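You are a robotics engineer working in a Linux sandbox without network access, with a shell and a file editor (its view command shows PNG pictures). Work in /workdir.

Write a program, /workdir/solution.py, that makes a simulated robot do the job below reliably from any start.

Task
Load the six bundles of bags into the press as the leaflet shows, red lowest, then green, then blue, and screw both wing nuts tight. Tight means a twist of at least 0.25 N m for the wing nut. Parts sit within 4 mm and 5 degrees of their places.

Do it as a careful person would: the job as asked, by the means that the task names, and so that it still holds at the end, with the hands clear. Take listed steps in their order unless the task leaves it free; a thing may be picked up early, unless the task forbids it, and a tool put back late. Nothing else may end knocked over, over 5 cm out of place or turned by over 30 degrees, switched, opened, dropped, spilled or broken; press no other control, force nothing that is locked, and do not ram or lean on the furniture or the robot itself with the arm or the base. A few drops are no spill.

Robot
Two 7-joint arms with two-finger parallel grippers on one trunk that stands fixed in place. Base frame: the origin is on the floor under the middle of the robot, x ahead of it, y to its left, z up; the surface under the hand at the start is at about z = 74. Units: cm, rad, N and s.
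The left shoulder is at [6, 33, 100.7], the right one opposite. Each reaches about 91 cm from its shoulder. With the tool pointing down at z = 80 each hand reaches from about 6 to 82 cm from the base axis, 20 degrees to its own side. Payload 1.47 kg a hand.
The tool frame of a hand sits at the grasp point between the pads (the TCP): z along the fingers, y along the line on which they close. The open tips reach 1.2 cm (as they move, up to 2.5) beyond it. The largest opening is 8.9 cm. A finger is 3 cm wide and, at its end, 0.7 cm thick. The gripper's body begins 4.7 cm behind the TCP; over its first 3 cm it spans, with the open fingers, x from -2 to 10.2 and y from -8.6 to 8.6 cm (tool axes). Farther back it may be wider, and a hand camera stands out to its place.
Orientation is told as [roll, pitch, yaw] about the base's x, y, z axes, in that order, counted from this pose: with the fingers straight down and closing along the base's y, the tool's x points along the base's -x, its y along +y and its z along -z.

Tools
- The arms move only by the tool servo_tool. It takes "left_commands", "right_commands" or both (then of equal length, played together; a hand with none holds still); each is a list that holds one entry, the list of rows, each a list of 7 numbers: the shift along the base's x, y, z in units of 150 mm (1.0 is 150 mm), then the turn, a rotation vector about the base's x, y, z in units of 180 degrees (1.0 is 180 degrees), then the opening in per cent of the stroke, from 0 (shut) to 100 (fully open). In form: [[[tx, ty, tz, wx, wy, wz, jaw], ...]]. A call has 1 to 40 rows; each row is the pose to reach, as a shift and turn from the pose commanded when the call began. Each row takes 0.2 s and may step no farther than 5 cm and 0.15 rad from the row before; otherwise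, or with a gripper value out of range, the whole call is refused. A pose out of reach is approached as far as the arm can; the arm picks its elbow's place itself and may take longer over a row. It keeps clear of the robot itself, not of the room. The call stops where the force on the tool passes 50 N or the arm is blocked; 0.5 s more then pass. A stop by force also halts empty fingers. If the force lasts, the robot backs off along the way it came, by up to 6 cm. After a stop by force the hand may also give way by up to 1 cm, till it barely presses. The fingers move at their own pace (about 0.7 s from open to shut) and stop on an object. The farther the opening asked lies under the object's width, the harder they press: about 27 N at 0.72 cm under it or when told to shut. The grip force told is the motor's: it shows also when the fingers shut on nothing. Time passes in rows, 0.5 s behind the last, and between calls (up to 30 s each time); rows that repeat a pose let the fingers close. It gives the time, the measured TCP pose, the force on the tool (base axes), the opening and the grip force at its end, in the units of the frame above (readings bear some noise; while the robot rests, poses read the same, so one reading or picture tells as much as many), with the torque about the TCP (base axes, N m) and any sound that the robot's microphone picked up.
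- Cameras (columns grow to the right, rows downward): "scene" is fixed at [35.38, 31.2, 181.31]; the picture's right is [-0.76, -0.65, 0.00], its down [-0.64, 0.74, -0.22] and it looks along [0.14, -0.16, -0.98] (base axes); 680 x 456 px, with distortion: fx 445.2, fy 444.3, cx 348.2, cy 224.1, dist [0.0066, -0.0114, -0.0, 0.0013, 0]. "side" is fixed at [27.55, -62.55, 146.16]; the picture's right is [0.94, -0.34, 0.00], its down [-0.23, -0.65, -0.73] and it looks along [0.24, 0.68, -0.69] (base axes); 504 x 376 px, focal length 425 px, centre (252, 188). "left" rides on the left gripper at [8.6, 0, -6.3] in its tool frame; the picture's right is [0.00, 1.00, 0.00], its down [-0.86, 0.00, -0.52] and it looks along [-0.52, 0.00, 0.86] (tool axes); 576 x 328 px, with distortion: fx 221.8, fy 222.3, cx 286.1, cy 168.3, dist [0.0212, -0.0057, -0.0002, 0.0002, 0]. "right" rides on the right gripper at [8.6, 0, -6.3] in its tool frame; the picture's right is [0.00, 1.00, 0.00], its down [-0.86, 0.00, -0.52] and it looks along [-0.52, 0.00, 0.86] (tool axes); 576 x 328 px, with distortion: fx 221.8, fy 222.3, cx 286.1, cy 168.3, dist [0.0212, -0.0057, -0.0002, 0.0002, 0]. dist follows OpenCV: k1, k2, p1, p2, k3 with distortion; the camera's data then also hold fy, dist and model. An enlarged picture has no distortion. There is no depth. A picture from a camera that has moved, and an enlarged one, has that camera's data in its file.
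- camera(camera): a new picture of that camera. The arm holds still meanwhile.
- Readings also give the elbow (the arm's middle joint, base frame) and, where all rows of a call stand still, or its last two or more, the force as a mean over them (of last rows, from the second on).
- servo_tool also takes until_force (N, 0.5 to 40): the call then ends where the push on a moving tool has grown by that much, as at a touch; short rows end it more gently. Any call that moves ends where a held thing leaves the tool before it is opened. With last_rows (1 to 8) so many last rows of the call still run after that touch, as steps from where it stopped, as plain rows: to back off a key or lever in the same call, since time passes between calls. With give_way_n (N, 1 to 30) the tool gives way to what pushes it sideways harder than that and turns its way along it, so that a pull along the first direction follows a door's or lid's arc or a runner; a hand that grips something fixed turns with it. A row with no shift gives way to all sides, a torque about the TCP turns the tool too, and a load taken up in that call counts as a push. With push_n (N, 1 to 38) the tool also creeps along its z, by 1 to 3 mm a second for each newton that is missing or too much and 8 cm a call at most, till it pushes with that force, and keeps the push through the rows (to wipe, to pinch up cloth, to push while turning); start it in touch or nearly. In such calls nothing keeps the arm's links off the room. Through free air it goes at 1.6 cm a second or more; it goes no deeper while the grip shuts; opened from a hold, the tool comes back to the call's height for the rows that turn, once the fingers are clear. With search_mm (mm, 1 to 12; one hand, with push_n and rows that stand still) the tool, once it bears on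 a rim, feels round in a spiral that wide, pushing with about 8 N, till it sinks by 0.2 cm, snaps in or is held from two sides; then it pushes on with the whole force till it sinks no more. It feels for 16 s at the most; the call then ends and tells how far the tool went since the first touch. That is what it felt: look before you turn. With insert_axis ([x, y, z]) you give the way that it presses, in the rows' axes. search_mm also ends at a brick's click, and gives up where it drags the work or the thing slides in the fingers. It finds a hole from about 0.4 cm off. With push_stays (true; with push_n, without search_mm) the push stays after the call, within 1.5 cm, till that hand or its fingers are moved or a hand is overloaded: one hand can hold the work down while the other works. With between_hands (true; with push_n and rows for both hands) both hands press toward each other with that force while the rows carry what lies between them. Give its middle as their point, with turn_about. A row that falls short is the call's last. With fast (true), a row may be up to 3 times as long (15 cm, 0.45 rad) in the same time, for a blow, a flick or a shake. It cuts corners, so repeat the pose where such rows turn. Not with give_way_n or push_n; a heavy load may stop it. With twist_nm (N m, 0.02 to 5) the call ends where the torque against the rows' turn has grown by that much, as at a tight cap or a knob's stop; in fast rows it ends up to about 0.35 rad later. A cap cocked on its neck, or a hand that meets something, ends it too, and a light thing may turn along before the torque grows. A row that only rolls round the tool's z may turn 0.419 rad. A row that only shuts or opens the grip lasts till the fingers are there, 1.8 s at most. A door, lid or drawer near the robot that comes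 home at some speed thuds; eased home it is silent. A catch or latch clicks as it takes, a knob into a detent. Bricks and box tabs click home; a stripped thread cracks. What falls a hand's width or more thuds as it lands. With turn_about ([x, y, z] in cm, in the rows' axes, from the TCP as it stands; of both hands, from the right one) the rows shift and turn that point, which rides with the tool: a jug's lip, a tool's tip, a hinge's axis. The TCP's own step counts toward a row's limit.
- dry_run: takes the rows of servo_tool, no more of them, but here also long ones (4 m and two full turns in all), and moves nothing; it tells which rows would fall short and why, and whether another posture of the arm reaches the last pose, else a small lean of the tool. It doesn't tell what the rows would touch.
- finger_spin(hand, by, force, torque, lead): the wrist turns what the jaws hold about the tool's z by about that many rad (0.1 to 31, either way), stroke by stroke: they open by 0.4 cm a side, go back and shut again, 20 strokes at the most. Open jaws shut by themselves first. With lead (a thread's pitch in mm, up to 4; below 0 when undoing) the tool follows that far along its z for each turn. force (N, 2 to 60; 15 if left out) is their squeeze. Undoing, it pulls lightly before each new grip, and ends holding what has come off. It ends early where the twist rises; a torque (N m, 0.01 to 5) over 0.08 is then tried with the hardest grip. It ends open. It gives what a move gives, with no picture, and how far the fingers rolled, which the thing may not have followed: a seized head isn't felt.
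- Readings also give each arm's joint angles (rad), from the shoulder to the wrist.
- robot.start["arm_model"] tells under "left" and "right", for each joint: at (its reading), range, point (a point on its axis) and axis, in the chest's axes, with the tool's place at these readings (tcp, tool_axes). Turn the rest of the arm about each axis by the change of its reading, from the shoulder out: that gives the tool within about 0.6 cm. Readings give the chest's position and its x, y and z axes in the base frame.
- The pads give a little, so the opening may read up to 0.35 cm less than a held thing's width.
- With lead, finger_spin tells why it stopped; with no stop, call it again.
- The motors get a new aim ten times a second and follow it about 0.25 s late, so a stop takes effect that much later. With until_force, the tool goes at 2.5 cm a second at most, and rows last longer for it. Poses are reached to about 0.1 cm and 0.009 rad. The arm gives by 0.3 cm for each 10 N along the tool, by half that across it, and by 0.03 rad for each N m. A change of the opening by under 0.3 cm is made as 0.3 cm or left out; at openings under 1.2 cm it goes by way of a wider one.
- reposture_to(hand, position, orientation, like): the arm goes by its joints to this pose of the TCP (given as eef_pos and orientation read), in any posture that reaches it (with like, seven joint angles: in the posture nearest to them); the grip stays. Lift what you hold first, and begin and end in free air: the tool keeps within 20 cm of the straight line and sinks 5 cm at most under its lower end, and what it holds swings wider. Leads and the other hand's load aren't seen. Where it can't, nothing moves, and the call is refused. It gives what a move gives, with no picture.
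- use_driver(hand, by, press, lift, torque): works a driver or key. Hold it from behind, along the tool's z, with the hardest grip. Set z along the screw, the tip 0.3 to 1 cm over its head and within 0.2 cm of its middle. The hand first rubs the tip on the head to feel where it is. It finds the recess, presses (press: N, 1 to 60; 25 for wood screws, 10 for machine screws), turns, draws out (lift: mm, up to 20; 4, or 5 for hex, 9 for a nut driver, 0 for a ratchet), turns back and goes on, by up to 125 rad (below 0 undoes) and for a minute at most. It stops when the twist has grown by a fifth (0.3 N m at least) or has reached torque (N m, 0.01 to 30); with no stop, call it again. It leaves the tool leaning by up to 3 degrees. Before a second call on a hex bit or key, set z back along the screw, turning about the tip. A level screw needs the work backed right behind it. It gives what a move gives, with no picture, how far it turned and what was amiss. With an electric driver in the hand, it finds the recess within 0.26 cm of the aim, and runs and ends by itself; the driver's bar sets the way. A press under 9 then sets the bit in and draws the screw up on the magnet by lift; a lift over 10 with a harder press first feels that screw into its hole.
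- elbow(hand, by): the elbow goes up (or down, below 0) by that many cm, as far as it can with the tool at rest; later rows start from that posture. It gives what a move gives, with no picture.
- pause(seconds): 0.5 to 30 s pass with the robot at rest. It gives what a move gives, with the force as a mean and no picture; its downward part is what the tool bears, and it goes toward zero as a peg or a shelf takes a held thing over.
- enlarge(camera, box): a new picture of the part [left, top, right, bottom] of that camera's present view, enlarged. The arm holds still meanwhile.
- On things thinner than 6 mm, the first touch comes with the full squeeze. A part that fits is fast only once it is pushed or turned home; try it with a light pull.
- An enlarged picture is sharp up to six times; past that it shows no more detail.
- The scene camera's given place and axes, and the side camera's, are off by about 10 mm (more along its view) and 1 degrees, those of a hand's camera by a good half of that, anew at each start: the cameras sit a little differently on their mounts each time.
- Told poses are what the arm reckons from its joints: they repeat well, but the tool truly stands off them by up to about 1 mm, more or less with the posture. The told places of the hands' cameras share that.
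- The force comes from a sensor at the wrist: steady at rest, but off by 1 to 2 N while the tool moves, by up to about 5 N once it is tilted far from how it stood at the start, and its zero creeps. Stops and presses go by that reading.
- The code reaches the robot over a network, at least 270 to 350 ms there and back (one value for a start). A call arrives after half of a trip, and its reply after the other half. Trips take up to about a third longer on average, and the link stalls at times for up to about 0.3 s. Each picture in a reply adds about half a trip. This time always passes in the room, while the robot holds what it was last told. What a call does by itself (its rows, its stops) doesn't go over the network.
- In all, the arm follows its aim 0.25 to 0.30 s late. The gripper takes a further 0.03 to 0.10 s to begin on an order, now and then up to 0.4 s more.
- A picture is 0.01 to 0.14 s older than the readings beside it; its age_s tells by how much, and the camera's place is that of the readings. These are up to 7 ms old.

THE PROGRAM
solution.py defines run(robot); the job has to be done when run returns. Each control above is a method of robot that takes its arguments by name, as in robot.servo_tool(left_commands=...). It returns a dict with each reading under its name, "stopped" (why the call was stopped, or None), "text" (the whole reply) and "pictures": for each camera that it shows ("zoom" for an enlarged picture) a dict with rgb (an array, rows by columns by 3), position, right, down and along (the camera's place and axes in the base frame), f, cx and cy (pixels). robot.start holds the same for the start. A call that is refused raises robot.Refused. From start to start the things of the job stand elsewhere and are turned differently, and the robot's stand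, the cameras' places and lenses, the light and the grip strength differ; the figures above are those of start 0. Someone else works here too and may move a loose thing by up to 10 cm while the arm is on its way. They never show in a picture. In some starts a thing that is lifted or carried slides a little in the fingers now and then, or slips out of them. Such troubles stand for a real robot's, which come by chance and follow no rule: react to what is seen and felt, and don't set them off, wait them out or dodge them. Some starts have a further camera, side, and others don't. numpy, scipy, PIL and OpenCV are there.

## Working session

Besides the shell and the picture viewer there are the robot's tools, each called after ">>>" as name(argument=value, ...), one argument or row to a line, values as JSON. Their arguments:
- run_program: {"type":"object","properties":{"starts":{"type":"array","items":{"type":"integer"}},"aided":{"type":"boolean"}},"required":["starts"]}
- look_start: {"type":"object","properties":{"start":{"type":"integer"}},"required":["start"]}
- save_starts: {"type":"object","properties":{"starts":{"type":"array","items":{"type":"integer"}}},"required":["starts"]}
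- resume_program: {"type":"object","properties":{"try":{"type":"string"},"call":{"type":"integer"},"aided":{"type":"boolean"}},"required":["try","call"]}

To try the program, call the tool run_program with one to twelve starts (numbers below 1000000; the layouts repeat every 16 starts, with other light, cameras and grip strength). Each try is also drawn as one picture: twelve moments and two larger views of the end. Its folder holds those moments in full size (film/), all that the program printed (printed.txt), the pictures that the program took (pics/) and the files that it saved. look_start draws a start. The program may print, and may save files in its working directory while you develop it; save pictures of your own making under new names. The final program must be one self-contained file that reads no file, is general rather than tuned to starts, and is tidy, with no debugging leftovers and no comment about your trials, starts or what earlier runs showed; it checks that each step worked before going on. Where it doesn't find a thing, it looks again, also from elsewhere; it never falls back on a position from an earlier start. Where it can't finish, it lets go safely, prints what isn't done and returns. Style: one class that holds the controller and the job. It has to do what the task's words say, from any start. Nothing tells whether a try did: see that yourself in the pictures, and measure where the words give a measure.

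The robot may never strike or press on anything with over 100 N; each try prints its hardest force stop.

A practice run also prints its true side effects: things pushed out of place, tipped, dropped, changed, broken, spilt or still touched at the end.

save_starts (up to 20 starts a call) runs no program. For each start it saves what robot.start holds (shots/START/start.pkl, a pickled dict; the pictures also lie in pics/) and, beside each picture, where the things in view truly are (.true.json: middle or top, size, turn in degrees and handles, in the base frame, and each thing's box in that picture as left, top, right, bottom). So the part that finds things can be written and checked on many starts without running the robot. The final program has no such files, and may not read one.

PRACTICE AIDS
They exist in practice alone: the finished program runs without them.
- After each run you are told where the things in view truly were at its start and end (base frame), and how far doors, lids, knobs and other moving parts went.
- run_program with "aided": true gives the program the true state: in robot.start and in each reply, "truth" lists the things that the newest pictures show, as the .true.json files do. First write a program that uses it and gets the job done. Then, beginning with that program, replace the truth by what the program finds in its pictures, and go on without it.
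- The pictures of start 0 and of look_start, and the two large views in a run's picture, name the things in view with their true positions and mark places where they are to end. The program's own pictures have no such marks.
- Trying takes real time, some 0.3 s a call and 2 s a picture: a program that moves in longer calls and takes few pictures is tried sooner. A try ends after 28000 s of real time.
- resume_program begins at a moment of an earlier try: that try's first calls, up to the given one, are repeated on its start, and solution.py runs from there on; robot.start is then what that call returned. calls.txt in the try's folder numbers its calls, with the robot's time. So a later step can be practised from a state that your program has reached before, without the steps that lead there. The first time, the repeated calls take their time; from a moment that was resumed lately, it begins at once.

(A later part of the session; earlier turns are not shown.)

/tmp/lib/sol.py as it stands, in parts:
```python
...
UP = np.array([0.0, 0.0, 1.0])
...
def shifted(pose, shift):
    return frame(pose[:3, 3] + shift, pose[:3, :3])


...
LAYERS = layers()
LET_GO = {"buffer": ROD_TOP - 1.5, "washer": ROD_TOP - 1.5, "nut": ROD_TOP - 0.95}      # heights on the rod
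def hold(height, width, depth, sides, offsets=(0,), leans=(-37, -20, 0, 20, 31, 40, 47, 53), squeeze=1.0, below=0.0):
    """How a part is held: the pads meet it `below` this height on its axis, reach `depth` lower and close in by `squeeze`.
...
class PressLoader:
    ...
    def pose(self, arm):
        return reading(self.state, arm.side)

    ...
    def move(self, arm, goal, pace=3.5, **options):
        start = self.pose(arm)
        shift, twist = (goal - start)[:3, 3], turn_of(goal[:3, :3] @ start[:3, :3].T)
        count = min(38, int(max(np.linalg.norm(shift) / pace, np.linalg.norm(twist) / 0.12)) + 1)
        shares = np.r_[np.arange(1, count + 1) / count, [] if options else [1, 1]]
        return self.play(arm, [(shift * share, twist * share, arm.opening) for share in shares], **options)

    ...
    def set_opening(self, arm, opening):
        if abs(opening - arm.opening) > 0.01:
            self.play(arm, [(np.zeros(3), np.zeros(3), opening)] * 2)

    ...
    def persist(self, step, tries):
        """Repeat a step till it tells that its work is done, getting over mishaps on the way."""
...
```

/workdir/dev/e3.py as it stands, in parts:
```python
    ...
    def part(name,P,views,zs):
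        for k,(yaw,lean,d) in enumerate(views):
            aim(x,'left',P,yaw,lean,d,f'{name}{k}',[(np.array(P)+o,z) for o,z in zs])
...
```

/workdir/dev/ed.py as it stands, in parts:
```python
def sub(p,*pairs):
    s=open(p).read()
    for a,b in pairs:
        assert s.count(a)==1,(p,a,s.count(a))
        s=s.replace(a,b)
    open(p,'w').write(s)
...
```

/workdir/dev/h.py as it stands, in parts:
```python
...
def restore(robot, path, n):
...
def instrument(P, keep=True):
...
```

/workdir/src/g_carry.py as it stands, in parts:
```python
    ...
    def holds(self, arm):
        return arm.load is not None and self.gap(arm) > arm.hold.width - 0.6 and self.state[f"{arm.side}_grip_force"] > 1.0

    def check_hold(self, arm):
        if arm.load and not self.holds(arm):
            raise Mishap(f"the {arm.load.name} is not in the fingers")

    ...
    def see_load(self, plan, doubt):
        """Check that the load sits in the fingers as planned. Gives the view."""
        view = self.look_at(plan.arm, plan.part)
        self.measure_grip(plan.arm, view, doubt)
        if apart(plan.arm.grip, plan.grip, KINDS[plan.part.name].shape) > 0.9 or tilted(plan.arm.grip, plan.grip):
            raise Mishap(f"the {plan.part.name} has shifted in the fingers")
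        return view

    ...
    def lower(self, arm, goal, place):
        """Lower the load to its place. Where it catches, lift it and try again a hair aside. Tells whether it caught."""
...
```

View /tmp/a.png

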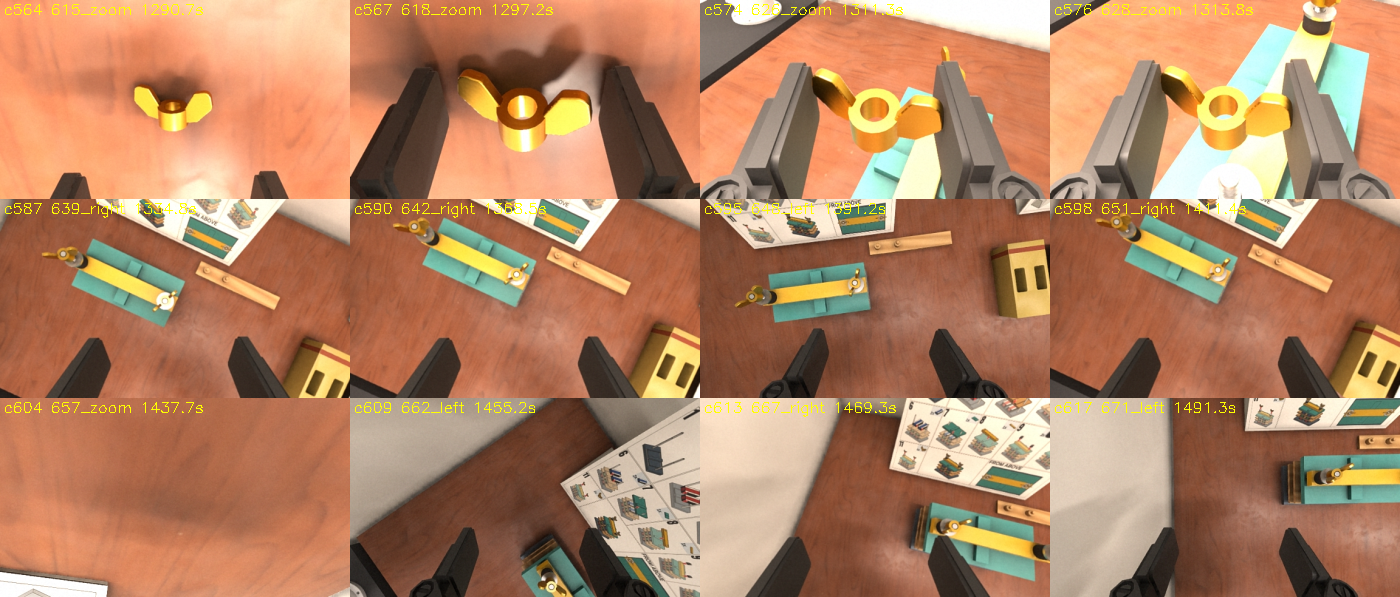

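View /tmp/b.png

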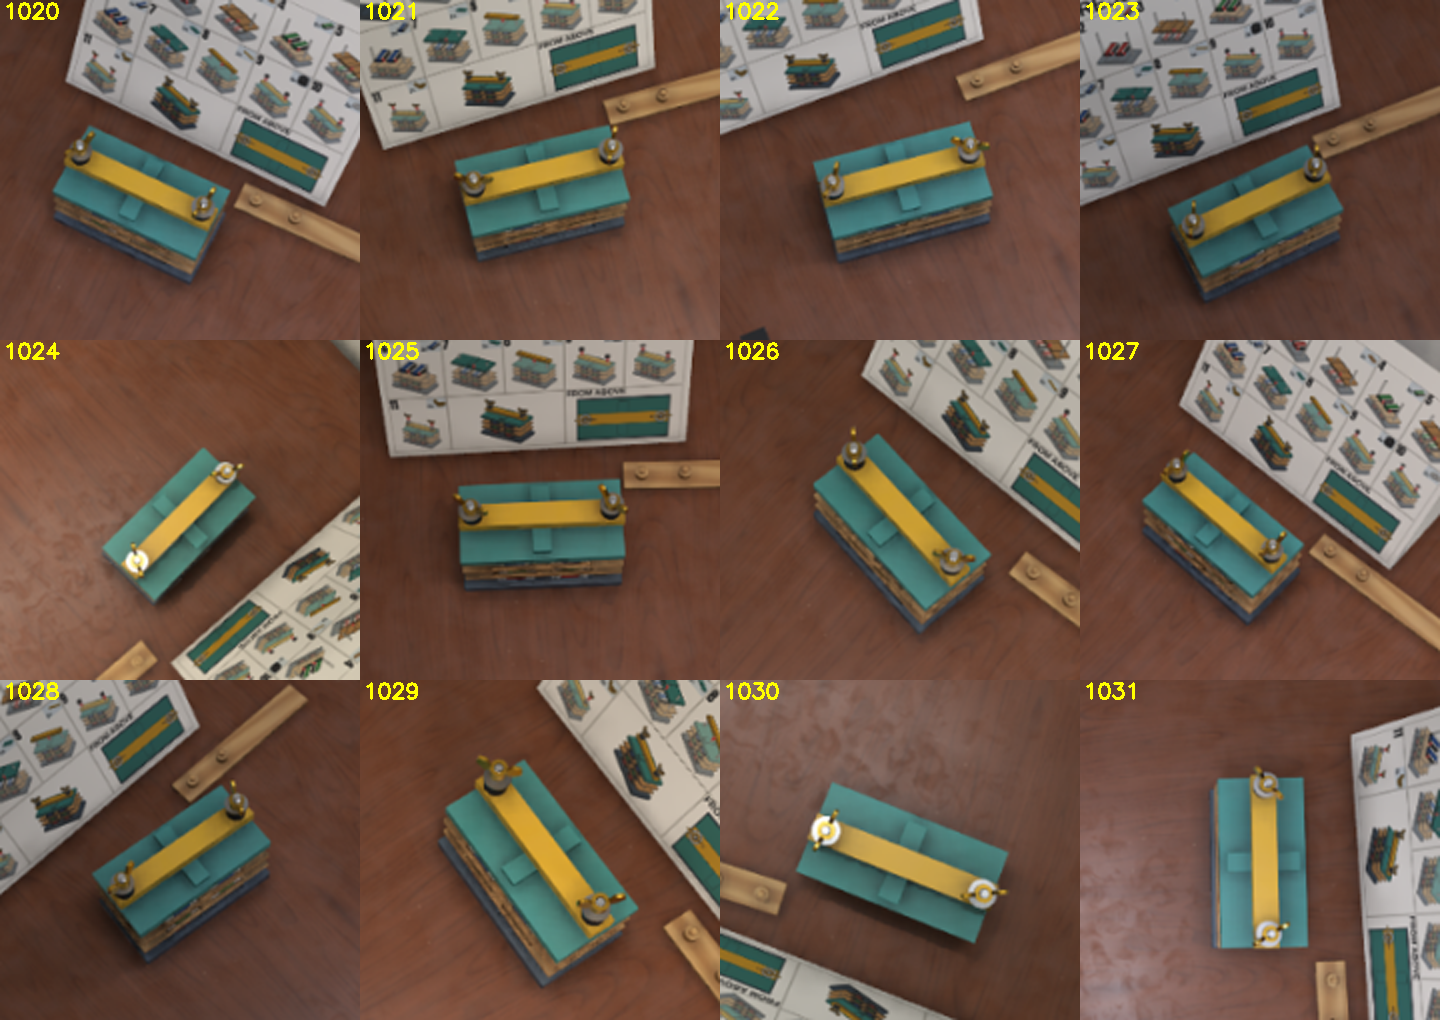

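```bash
cd /workdir; for d in runs/033_start10*; do echo $d $(stat -c %y $d/solution.py | cut -c12-19) $(stat -c %y $d/film.png | cut -c12-19); done; for d in runs/031_* runs/030_*; do echo $d $(stat -c %y $d/solution.py | cut -c12-19) $(stat -c %y $d/log.txt | cut -c12-19) $(stat -c %y $(ls $d/w*.pkl | head -1) | cut -c12-19); done; cat src/h_nuts.py; grep -n "def deliver" -A26 src/g_carry.py
```

```text
runs/033_start1020 22:23:20 00:00:00
runs/033_start1021 22:23:45 00:00:00
runs/033_start1022 22:23:32 00:00:00
runs/033_start1023 22:23:44 00:00:00
runs/033_start1024 22:23:34 00:00:00
runs/033_start1025 22:23:20 00:00:00
runs/033_start1026 22:23:20 00:00:00
runs/033_start1027 22:23:33 00:00:00
runs/033_start1028 22:23:33 00:00:00
runs/033_start1029 22:23:21 00:00:00
runs/033_start1030 22:23:45 00:00:00
runs/033_start1031 22:23:44 00:00:00
runs/031_start108 20:08:21 20:39:10 20:09:22
runs/031_start124 20:08:22 20:37:42 20:09:24
runs/030_start108

    # ------------------------------------------------------------ turning the wing nuts

    def way_to_nut(self, nut):
        """The arm that can best turn a nut on its rod, with its way down to it."""
        place, things, options = (self.bed.pose @ nut.seat)[:3, 3] + UP * OVER_NUT, self.things(nut), []

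        def work_out(arm, side):
            hands = [frame(place, tool_axes(side - roll))[None] for roll in (0, -2.2, 0, 1.7)]
            way = self.way_finder(arm, hands[0], 5.5, AROUND_WINGS, things)[1](0)
            if way.cost == np.inf:
                return way
            (path,), (cost,) = self.follow(arm, way.path[-1:], hands, (8, 8, 6))
            room = self.arm_clearance(arm, path, things).min()
            cost += max(self.hand_risk(hand, AROUND_WINGS, things) for hand in forward(arm.chain, path[8::2])[0])
            return Record(arm=arm, way=way, cost=way.cost + cost + 0.5 * max(0, 4 - room) if room > 1.2 else np.inf)

        for arm, aside in product(self.arms, (0, 0.4, -0.4)):
            options.append((abs(aside), partial(work_out, arm, bearing(place - arm.chain.points[0]) + aside)))
        plan = self.cheapest(options)
        if not plan:
            raise Mishap("there is no way to reach a wing nut")
        return plan.arm, plan.way

    def measure_nut(self, arm, nut):
        """See how high a nut is on its rod and which way its wings point."""
        view, best = self.look_at(arm, nut), Record(support=0.0)
        for yaw in np.array([0, 30, -30, 60, -60, 90]) * DEG:
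            seen = fit([view], KINDS["nut"].shape, nut.pose @ flat(0, 0, 0, yaw), [0.15, 0.15, 0.2, DEG, DEG, 12 * DEG],
                       blockers=self.things(nut))
            best = max(best, seen, key=lambda each: each.support)
            if best.support > 0.8:
                break
        if best.support < 0.6:
            raise Mishap("a wing nut can't be made out on its rod")
        nut.pose = flat(*best.pose[:3, 3], bearing(best.pose[:3, 0]))

    def rolled(self, arm):
        """How far the hand has rolled clockwise from the middle of its range."""
        return wrap(bearing(arm.way.goal[:3, 0]) - bearing(self.pose(arm)[:3, 0]))

    def roll_to(self, arm, roll, pace, **options):
        angle = roll - self.rolled(arm)
        count = min(38, int(abs(angle) / pace) + 1)
        shares = np.r_[np.arange(1, count + 1) / count, 1]
        return self.play(arm, [(np.zeros(3), -UP * angle * share, arm.opening) for share in shares], **options)

    def straddle(self, arm, nut):
        """Bring the open fingers to either side of the nut's hub, rolled back for a stroke."""
        wings = wrap(bearing(arm.way.goal[:3, 0]) - bearing(nut.pose[:3, 0]) + 0.6, np.pi) - 0.6
        self.roll_to(arm, wings, 0.35)
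        self.measure_nut(arm, nut)
        side = bearing(self.pose(arm)[:3, 0])
        side += wrap(bearing(nut.pose[:3, 0]) - side, np.pi)
        if self.feel(arm, frame(nut.pose[:3, 3] + UP * OVER_NUT, tool_axes(side))) > 0.3:
            raise Mishap("the fingers don't fit around a wing nut")

    def stroke(self, arm, nut):
        """Turn the nut as far as the wrist goes, or till it is tight. Gives the angle, and whether it is tight."""
        grip, begin, unloaded, tight = inverse(self.pose(arm)) @ nut.pose, self.rolled(arm), self.twist(arm), False
        try:
            self.set_opening(arm, 0.9)
            if not 1.5 < self.gap(arm) < 2.3:
                raise Mishap("the fingers don't hold a wing nut by its hub")
            for _ in range(4):
                if tight or self.rolled(arm) > np.pi / 2 - 0.1 or not self.roll_to(arm, np.pi / 2, 0.1, push_n=2.5, twist_nm=0.2):
                    break
                tight = any(self.nudge(arm) - unloaded > TIGHT for _ in range(10))
            return self.rolled(arm) - begin, tight
        finally:
            nut.pose = self.pose(arm) @ grip
            self.set_opening(arm, AROUND_WINGS)

    def nudge(self, arm):
        """Roll on by a hair. Gives the twist that the hand then bears at rest."""
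        self.play(arm, [(np.zeros(3), -UP * 0.013, arm.opening)] * 3)
        say("twist", round(self.twist(arm), 3), "at", round(self.rolled(arm), 3))
        return self.twist(arm)

    def twist(self, arm):
        return self.state[f"{arm.side}_ft_torque"][2]

    def screw(self, nut):
        """Run a nut down to its seat, or a turn farther if it is there. Gives the angle, and whether it is tight."""
        arm, way = self.way_to_nut(nut)
        self.descend(arm, way, AROUND_WINGS)
        self.measure_nut(arm, nut)
        total, tight, top = 0.0, False, nut.pose[2, 3]
        for _ in range(18):
            self.straddle(arm, nut)
            height = nut.pose[2, 3] - TABLE - nut.seat[2, 3]
            say("nut height", round(height, 2), "turned", round(total, 2))
            if total > 5 and height < 0.03:
                break
            angle, tight = self.stroke(arm, nut)
            total += angle
            if tight:
                break
        self.withdraw(arm)
        if total > 25 and top - nut.pose[2, 3] < 0.2:
            raise Mishap("a wing nut does not run down its rod")
        return total, tight
182:    def deliver(self, plan):
183-        arm, part, way, place = plan.arm, plan.part, plan.put, plan.place
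184-        self.park(self.other(arm))
185-        self.travel(arm, way.path[0])
186-        self.check_hold(arm)
187-        if part.misses < 2:
188-            self.see_load(plan, 1.0)
189-        arm.way, goal = way, place.pose @ inverse(arm.grip)
190-        self.move(arm, shifted(goal, UP * way.rise + way.aside))
191-        if place.seat is not None:
192-            bed = self.measure_bed(arm, self.see_load(plan, 0.6), place)
193-            goal = bed @ place.release @ inverse(arm.grip)
194-            self.move(arm, shifted(goal, UP * way.rise), pace=2)
195-        if self.lower(arm, goal, place) and place.threaded and part.name in LET_GO:
196-            self.see_load(plan, 1.0)
197-        part.pose, part.misses, arm.load = place.pose, 0, None
198-        self.set_opening(arm, arm.hold.width + 0.6)
199-        self.lift(arm, 2, pace=0.7)
200-        self.lift(arm, way.rise - 2, pace=2)
201-        if place.seat is not None:
202-            self.check_seat(arm, part, place, bed)
203-        self.withdraw(arm)
204-
205-    def check_seat(self, arm, part, place, bed):
206-        """Count the part as loaded if it is seen in its seat. The beam may rock, and the rings with it."""
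207-        shape, rocking = KINDS[part.name].shape, part.name in LET_GO
208-        seat = bed @ (place.release if part.name == "nut" else place.seat)
stat: cannot statx 'runs/030_start108/solution.py': No such file or directory
stat: cannot statx 'runs/030_start108/log.txt': No such file or directory
ls: cannot access 'runs/030_start108/w*.pkl': No such file or directory
stat: missing operand
Try 'stat --help' for more information.
```

```bash
cd /workdir; for d in runs/033_start10* runs/032_start10*; do echo $d $(stat -c %y $d/printed.txt | cut -c6-19) $(stat -c %y $d/calls.txt | cut -c12-19) $(stat -c %y $(ls -t $d/pics/* | head -1) | cut -c6-19); done; echo; grep -c "left the tool\|not in the fingers" runs/033_start10*/printed.txt | tr '\n' ' '; echo; cat runs/033_start10*/printed.txt | grep -c "left the tool\|not in the fingers"; grep -n "open(\|pickle\|truth\|say(\|sleep\|^class \|^import\|^from" solution.py; head -30 solution.py
```

```text
runs/033_start1020 12-31 23:02:08 00:00:00 01-01 00:00:00
runs/033_start1021 12-31 23:04:19 00:00:00 01-01 00:00:00
runs/033_start1022 12-31 22:57:27 00:00:00 01-01 00:00:00
runs/033_start1023 12-31 23:01:06 00:00:00 01-01 00:00:00
runs/033_start1024 12-31 23:14:04 00:00:00 01-01 00:00:00
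runs/033_start1025 12-31 22:56:50 00:00:00 01-01 00:00:00
runs/033_start1026 12-31 23:00:14 00:00:00 01-01 00:00:00
runs/033_start1027 12-31 23:00:21 00:00:00 01-01 00:00:00
runs/033_start1028 12-31 22:59:24 00:00:00 01-01 00:00:00
runs/033_start1029 12-31 23:53:05 00:00:00 01-01 00:00:00
runs/033_start1030 12-31 22:55:56 00:00:00 01-01 00:00:00
runs/033_start1031 12-31 22:59:22 00:00:00 01-01 00:00:00
runs/032_start1008 12-31 21:45:25 00:00:00 01-01 00:00:00
runs/032_start1009 12-31 21:35:56 00:00:00 01-01 00:00:00
runs/032_start1010 12-31 21:39:28 00:00:00 01-01 00:00:00
runs/032_start1011 12-31 21:30:31 00:00:00 01-01 00:00:00
runs/032_start1012 12-31 21:35:36 00:00:00 01-01 00:00:00
runs/032_start1013 12-31 21:33:31 00:00:00 01-01 00:00:00
runs/032_start1014 12-31 21:27:03 00:00:00 01-01 00:00:00
runs/032_start1015 12-31 21:29:36 00:00:00 01-01 00:00:00
runs/032_start1016 12-31 21:29:02 00:00:00 01-01 00:00:00
runs/032_start1017 12-31 21:19:25 00:00:00 01-01 00:00:00
runs/032_start1018 12-31 21:29:46 00:00:00 01-01 00:00:00
runs/032_start1019 12-31 21:30:01 00:00:00 01-01 00:00:00

runs/033_start1020/printed.txt:0 runs/033_start1021/printed.txt:4 runs/033_start1022/printed.txt:4 runs/033_start1023/printed.txt:0 runs/033_start1024/printed.txt:5 runs/033_start1025/printed.txt:1 runs/033_start1026/printed.txt:2 runs/033_start1027/printed.txt:1 runs/033_start1028/printed.txt:0 runs/033_start1029/printed.txt:4 runs/033_start1030/printed.txt:0 runs/033_start1031/printed.txt:0 
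21
8:from contextlib import suppress
9:from functools import lru_cache, partial
10:from itertools import islice, product
12:import cv2
13:import numpy as np
14:from scipy import ndimage
15:from scipy.optimize import least_squares
16:from scipy.spatial.transform import Rotation
22:class Record:
825:class Mishap(Exception):
829:class PressLoader:
"""Load the bag press as its leaflet shows and screw both wing nuts tight.

Every part has a small solid model. The hand cameras, calibrated on the press bed, find the parts by
colour and measure them by fitting the models' edges, on the table and again in the fingers. Grasps
and arm postures are chosen against a model of the room, and every contact is made under a force limit.
Units: cm, rad, N, N m. Poses are 4 x 4 matrices in the base frame.
"""
from contextlib import suppress
from functools import lru_cache, partial
from itertools import islice, product

import cv2
import numpy as np
from scipy import ndimage
from scipy.optimize import least_squares
from scipy.spatial.transform import Rotation

UP = np.array([0.0, 0.0, 1.0])
DEG = np.pi / 180


class Record:
    """A few named values."""

    def __init__(self, **values):
        vars(self).update(values)


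# ---------------------------------------------------------------- poses
```

```bash
cd /workdir/dev; python - <<'EOF'
from ed import *
sub('/workdir/src/g_carry.py',
("""        if self.lower(arm, goal, place) and place.threaded and part.name in LET_GO:
            self.see_load(plan, 1.0)
""","""        ring_on_rod = place.threaded and part.name in LET_GO
        try:
            if self.lower(arm, goal, place) and ring_on_rod:
                self.see_load(plan, 1.0)
        except Mishap:
            if self.holds(arm) or not ring_on_rod:
                raise
            print(f"Trouble: the {part.name} has left the fingers over its rod.")
"""))
EOF
cat > f9.py <<'EOF'

def run(robot):
    P = restore(robot, '/workdir/runs/029_start101/w0484.pkl', 484); P.idle_slides = 0
    for p in P.parts: vars(p).setdefault('snags', 0)
    instrument(P, False)
    plain, events = P.sink, ['beside', 'on']
    def sink(arm, aim, beyond, ledges):
        if not (events and ledges): return plain(arm, aim, beyond, ledges)
        event = events.pop(0); print(P.robot.n, 'letting go', event)
        if event == 'on': plain(arm, shifted(aim, UP * 0.3), beyond, ledges)
        else: P.move(arm, shifted(P.pose(arm), (-11, 0, 0)))
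        P.set_opening(arm, arm.hold.width + 0.3)
        P.check_hold(arm)
    P.sink = sink
    try:
        P.persist(partial(P.advance, LAYERS[-1]), 8); print('nut layer full; injections left', events, 'call', P.robot.n)
    except Exception:
        print(traceback.format_exc()[-600:])
EOF
cd /workdir; dev/build.sh dev/h.py dev/f9.py
```

```text
2212 solution.py
```

>>> resume_program(
  try="029_start101",
  call=484,
)

```text
start 101: the program ran to its end; ended at 1176 s after 25 calls; force stops 0; side effects: none; picture: runs/034_start101/film.png
truly, at the start (base frame, cm): press bed middle [62.0, 3.7, 83.1], turned -90.0 degrees; red banded bundle middle [62.6, 38.1, 75.1], turned -79.0 degrees; red banded bundle middle [66.0, -21.0, 75.1], turned -98.0 degrees; press board middle [39.9, 28.6, 74.8], turned -122.0 degrees; green banded bundle middle [62.1, -12.6, 75.1], turned -100.0 degrees; green banded bundle middle [64.5, 29.8, 75.1], turned -87.0 degrees; press board middle [42.4, -21.2, 74.8], turned -151.0 degrees; blue banded bundle middle [62.5, 20.7, 75.1], turned 64.0 degrees; blue banded bundle middle [62.5, -29.4, 75.1], turned -78.0 degrees; top board middle [44.8, 3.1, 75.1], turned -75.0 degrees; press beam middle [74.8, 29.9, 74.8], turned -95.0 degrees; rubber buffer middle [72.4, 4.9, 74.9], turned 152.0 degrees; rubber buffer middle [72.5, -1.5, 74.9], turned -103.0 degrees; washer middle [74.6, -11.3, 75.9], turned -90.0 degrees; washer middle [74.6, -17.3, 75.9], turned -90.0 degrees; wing nut middle [64.8, -41.6, 74.9], turned 21.0 degrees
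truly, at the end (base frame, cm): press bed middle [62.1, 3.7, 83.1], turned -90.0 degrees; red banded bundle middle [62.0, 0.1, 77.1], turned -90.0 degrees; red banded bundle middle [62.1, 7.4, 77.1], turned -90.0 degrees; press board middle [62.0, 3.6, 82.0], turned -90.0 degrees; green banded bundle middle [62.2, 0.2, 80.1], turned 90.0 degrees; green banded bundle middle [62.1, 7.5, 80.1], turned -90.0 degrees; press board middle [62.1, 3.8, 79.0], turned 90.0 degrees; blue banded bundle middle [62.0, 7.4, 83.1], turned 90.0 degrees; blue banded bundle middle [62.0, 0.0, 83.1], turned -90.0 degrees; top board middle [62.1, 3.7, 85.3], turned 90.0 degrees; press beam middle [62.0, 3.7, 87.3], turned 90.0 degrees; rubber buffer middle [62.0, 12.5, 89.0], turned -10.0 degrees; rubber buffer middle [62.0, -5.2, 89.0], turned -126.0 degrees; washer middle [62.0, 12.5, 90.0], turned -127.0 degrees; washer middle [62.1, -5.1, 90.0], turned -83.0 degrees; wing nut middle [53.3, -11.5, 75.2], turned -77.0 degrees
502 letting go beside
Trouble: the nut has left the fingers over its rod.
nut layer full; injections left ['on'] call 509
```

```bash
cd /workdir; cp /tmp/sol_033.py solution.py; cmp solution.py runs/033_start1020/solution.py && echo restored; tail -22 runs/034_start101/log.txt | cut -c1-190; ls runs/034_start101/pics | tail -5; echo; cat runs/02[679]_start*/log.txt runs/028_start*/log.txt runs/031_start*/log.txt | grep "## seat nut" | awk '{print $4,$5}' | sort -n | tr '\n' ';'; echo; grep -n "^def fit" -A62 src/d_see.py
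```

```text
restored
## fit nut sup 0.93 n 240 moved [0. 0. 0.] [-0.1 -0.1  0.1]
## fit nut sup 0.62 n 250 moved [-0.01 -0.02  0.  ] [ 1.  -0.5  0.2]
## fit nut sup 0.57 n 220 moved [ 0.   -0.    0.01] [ 0.3 -0.5 -0.2]
## fit rods sup 0.81 n 52 moved [ 0.02 -0.16  0.01] [-0. -0.  0.]
502 servo_tool {} t=1164.5 l p=[60.78 -6.13 96.28] F=[-0.9 -0.6  2.6] T=[-0.29  0.33  0.01] gap=4.83 g=22.1
      | left joints allow a turn about the tool's z of: [2.094, -4.014]
503 servo_tool {} t=1166.6 l p=[49.83 -6.11 96.34] F=[-0.6 -0.7  2.5] T=[-0.28  0.32  0.03] gap=4.83 g=21.1
      | left joints allow a turn about the tool's z of: [2.094, -3.84]
504 servo_tool {} t=1168.2 l p=[49.85 -6.11 96.33] F=[-0.7 -0.6  2.7] T=[-0.26  0.29  0.03] gap=5.13 g=0.1
      | left joints allow a turn about the tool's z of: [2.094, -3.84]
      | heard: thud
505 servo_tool {} t=1169.6 l p=[49.85 -6.11 96.33] F=[-0.6 -0.6  2.9] T=[-0.27  0.32  0.03] gap=5.4 g=0.1
      | left joints allow a turn about the tool's z of: [2.094, -3.84]
506 servo_tool {} t=1171.5 l p=[49.81 -6.2  98.31] F=[-0.7 -0.4  2.9] T=[-0.27  0.31  0.  ] gap=5.4 g=0.1
      | left joints allow a turn about the tool's z of: [2.094, -3.84]
507 servo_tool {} t=1173.0 l p=[49.8  -6.19 99.79] F=[-0.7 -0.4  2.6] T=[-0.24  0.27  0.  ] gap=5.4 g=0.1
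      | left joints allow a turn about the tool's z of: [2.094, -3.84]
508 enlarge {'camera': 'left', 'box': [47, 0, 335, 164]}
## fit nut sup 0.56 n 223 moved [-0.13  0.33 -0.42] [-0.2  0.6  4.7]
## seat nut 0.56 223 [-0.13  0.33 -0.42] 0.6
509 servo_tool {} t=1175.8 l p=[ 61.48  -5.53 103.98] F=[-0.8 -0.4  2.8] T=[-0.26  0.29  0.  ] gap=5.4 g=0.1
      | left joints allow a turn about the tool's z of: [1.92, -4.014]
550_zoom.png
552_zoom.json
552_zoom.png
559_zoom.json
559_zoom.png

0.84 182;0.84 257;0.85 197;0.86 203;0.89 247;0.9 171;0.9 227;0.9 250;0.9 264;0.91 248;0.91 256;0.91 262;0.92 198;0.92 210;0.92 229;0.92 262;0.92 263;0.92 265;0.93 242;0.93 249;0.93 256;0.93 256;0.93 256;0.93 256;0.93 256;0.93 262;0.94 243;0.94 245;0.94 250;0.94 256;0.94 264;0.94 269;0.95 188;0.95 249;0.95 256;0.95 262;0.95 264;0.96 256;0.96 263;0.97 250;
```

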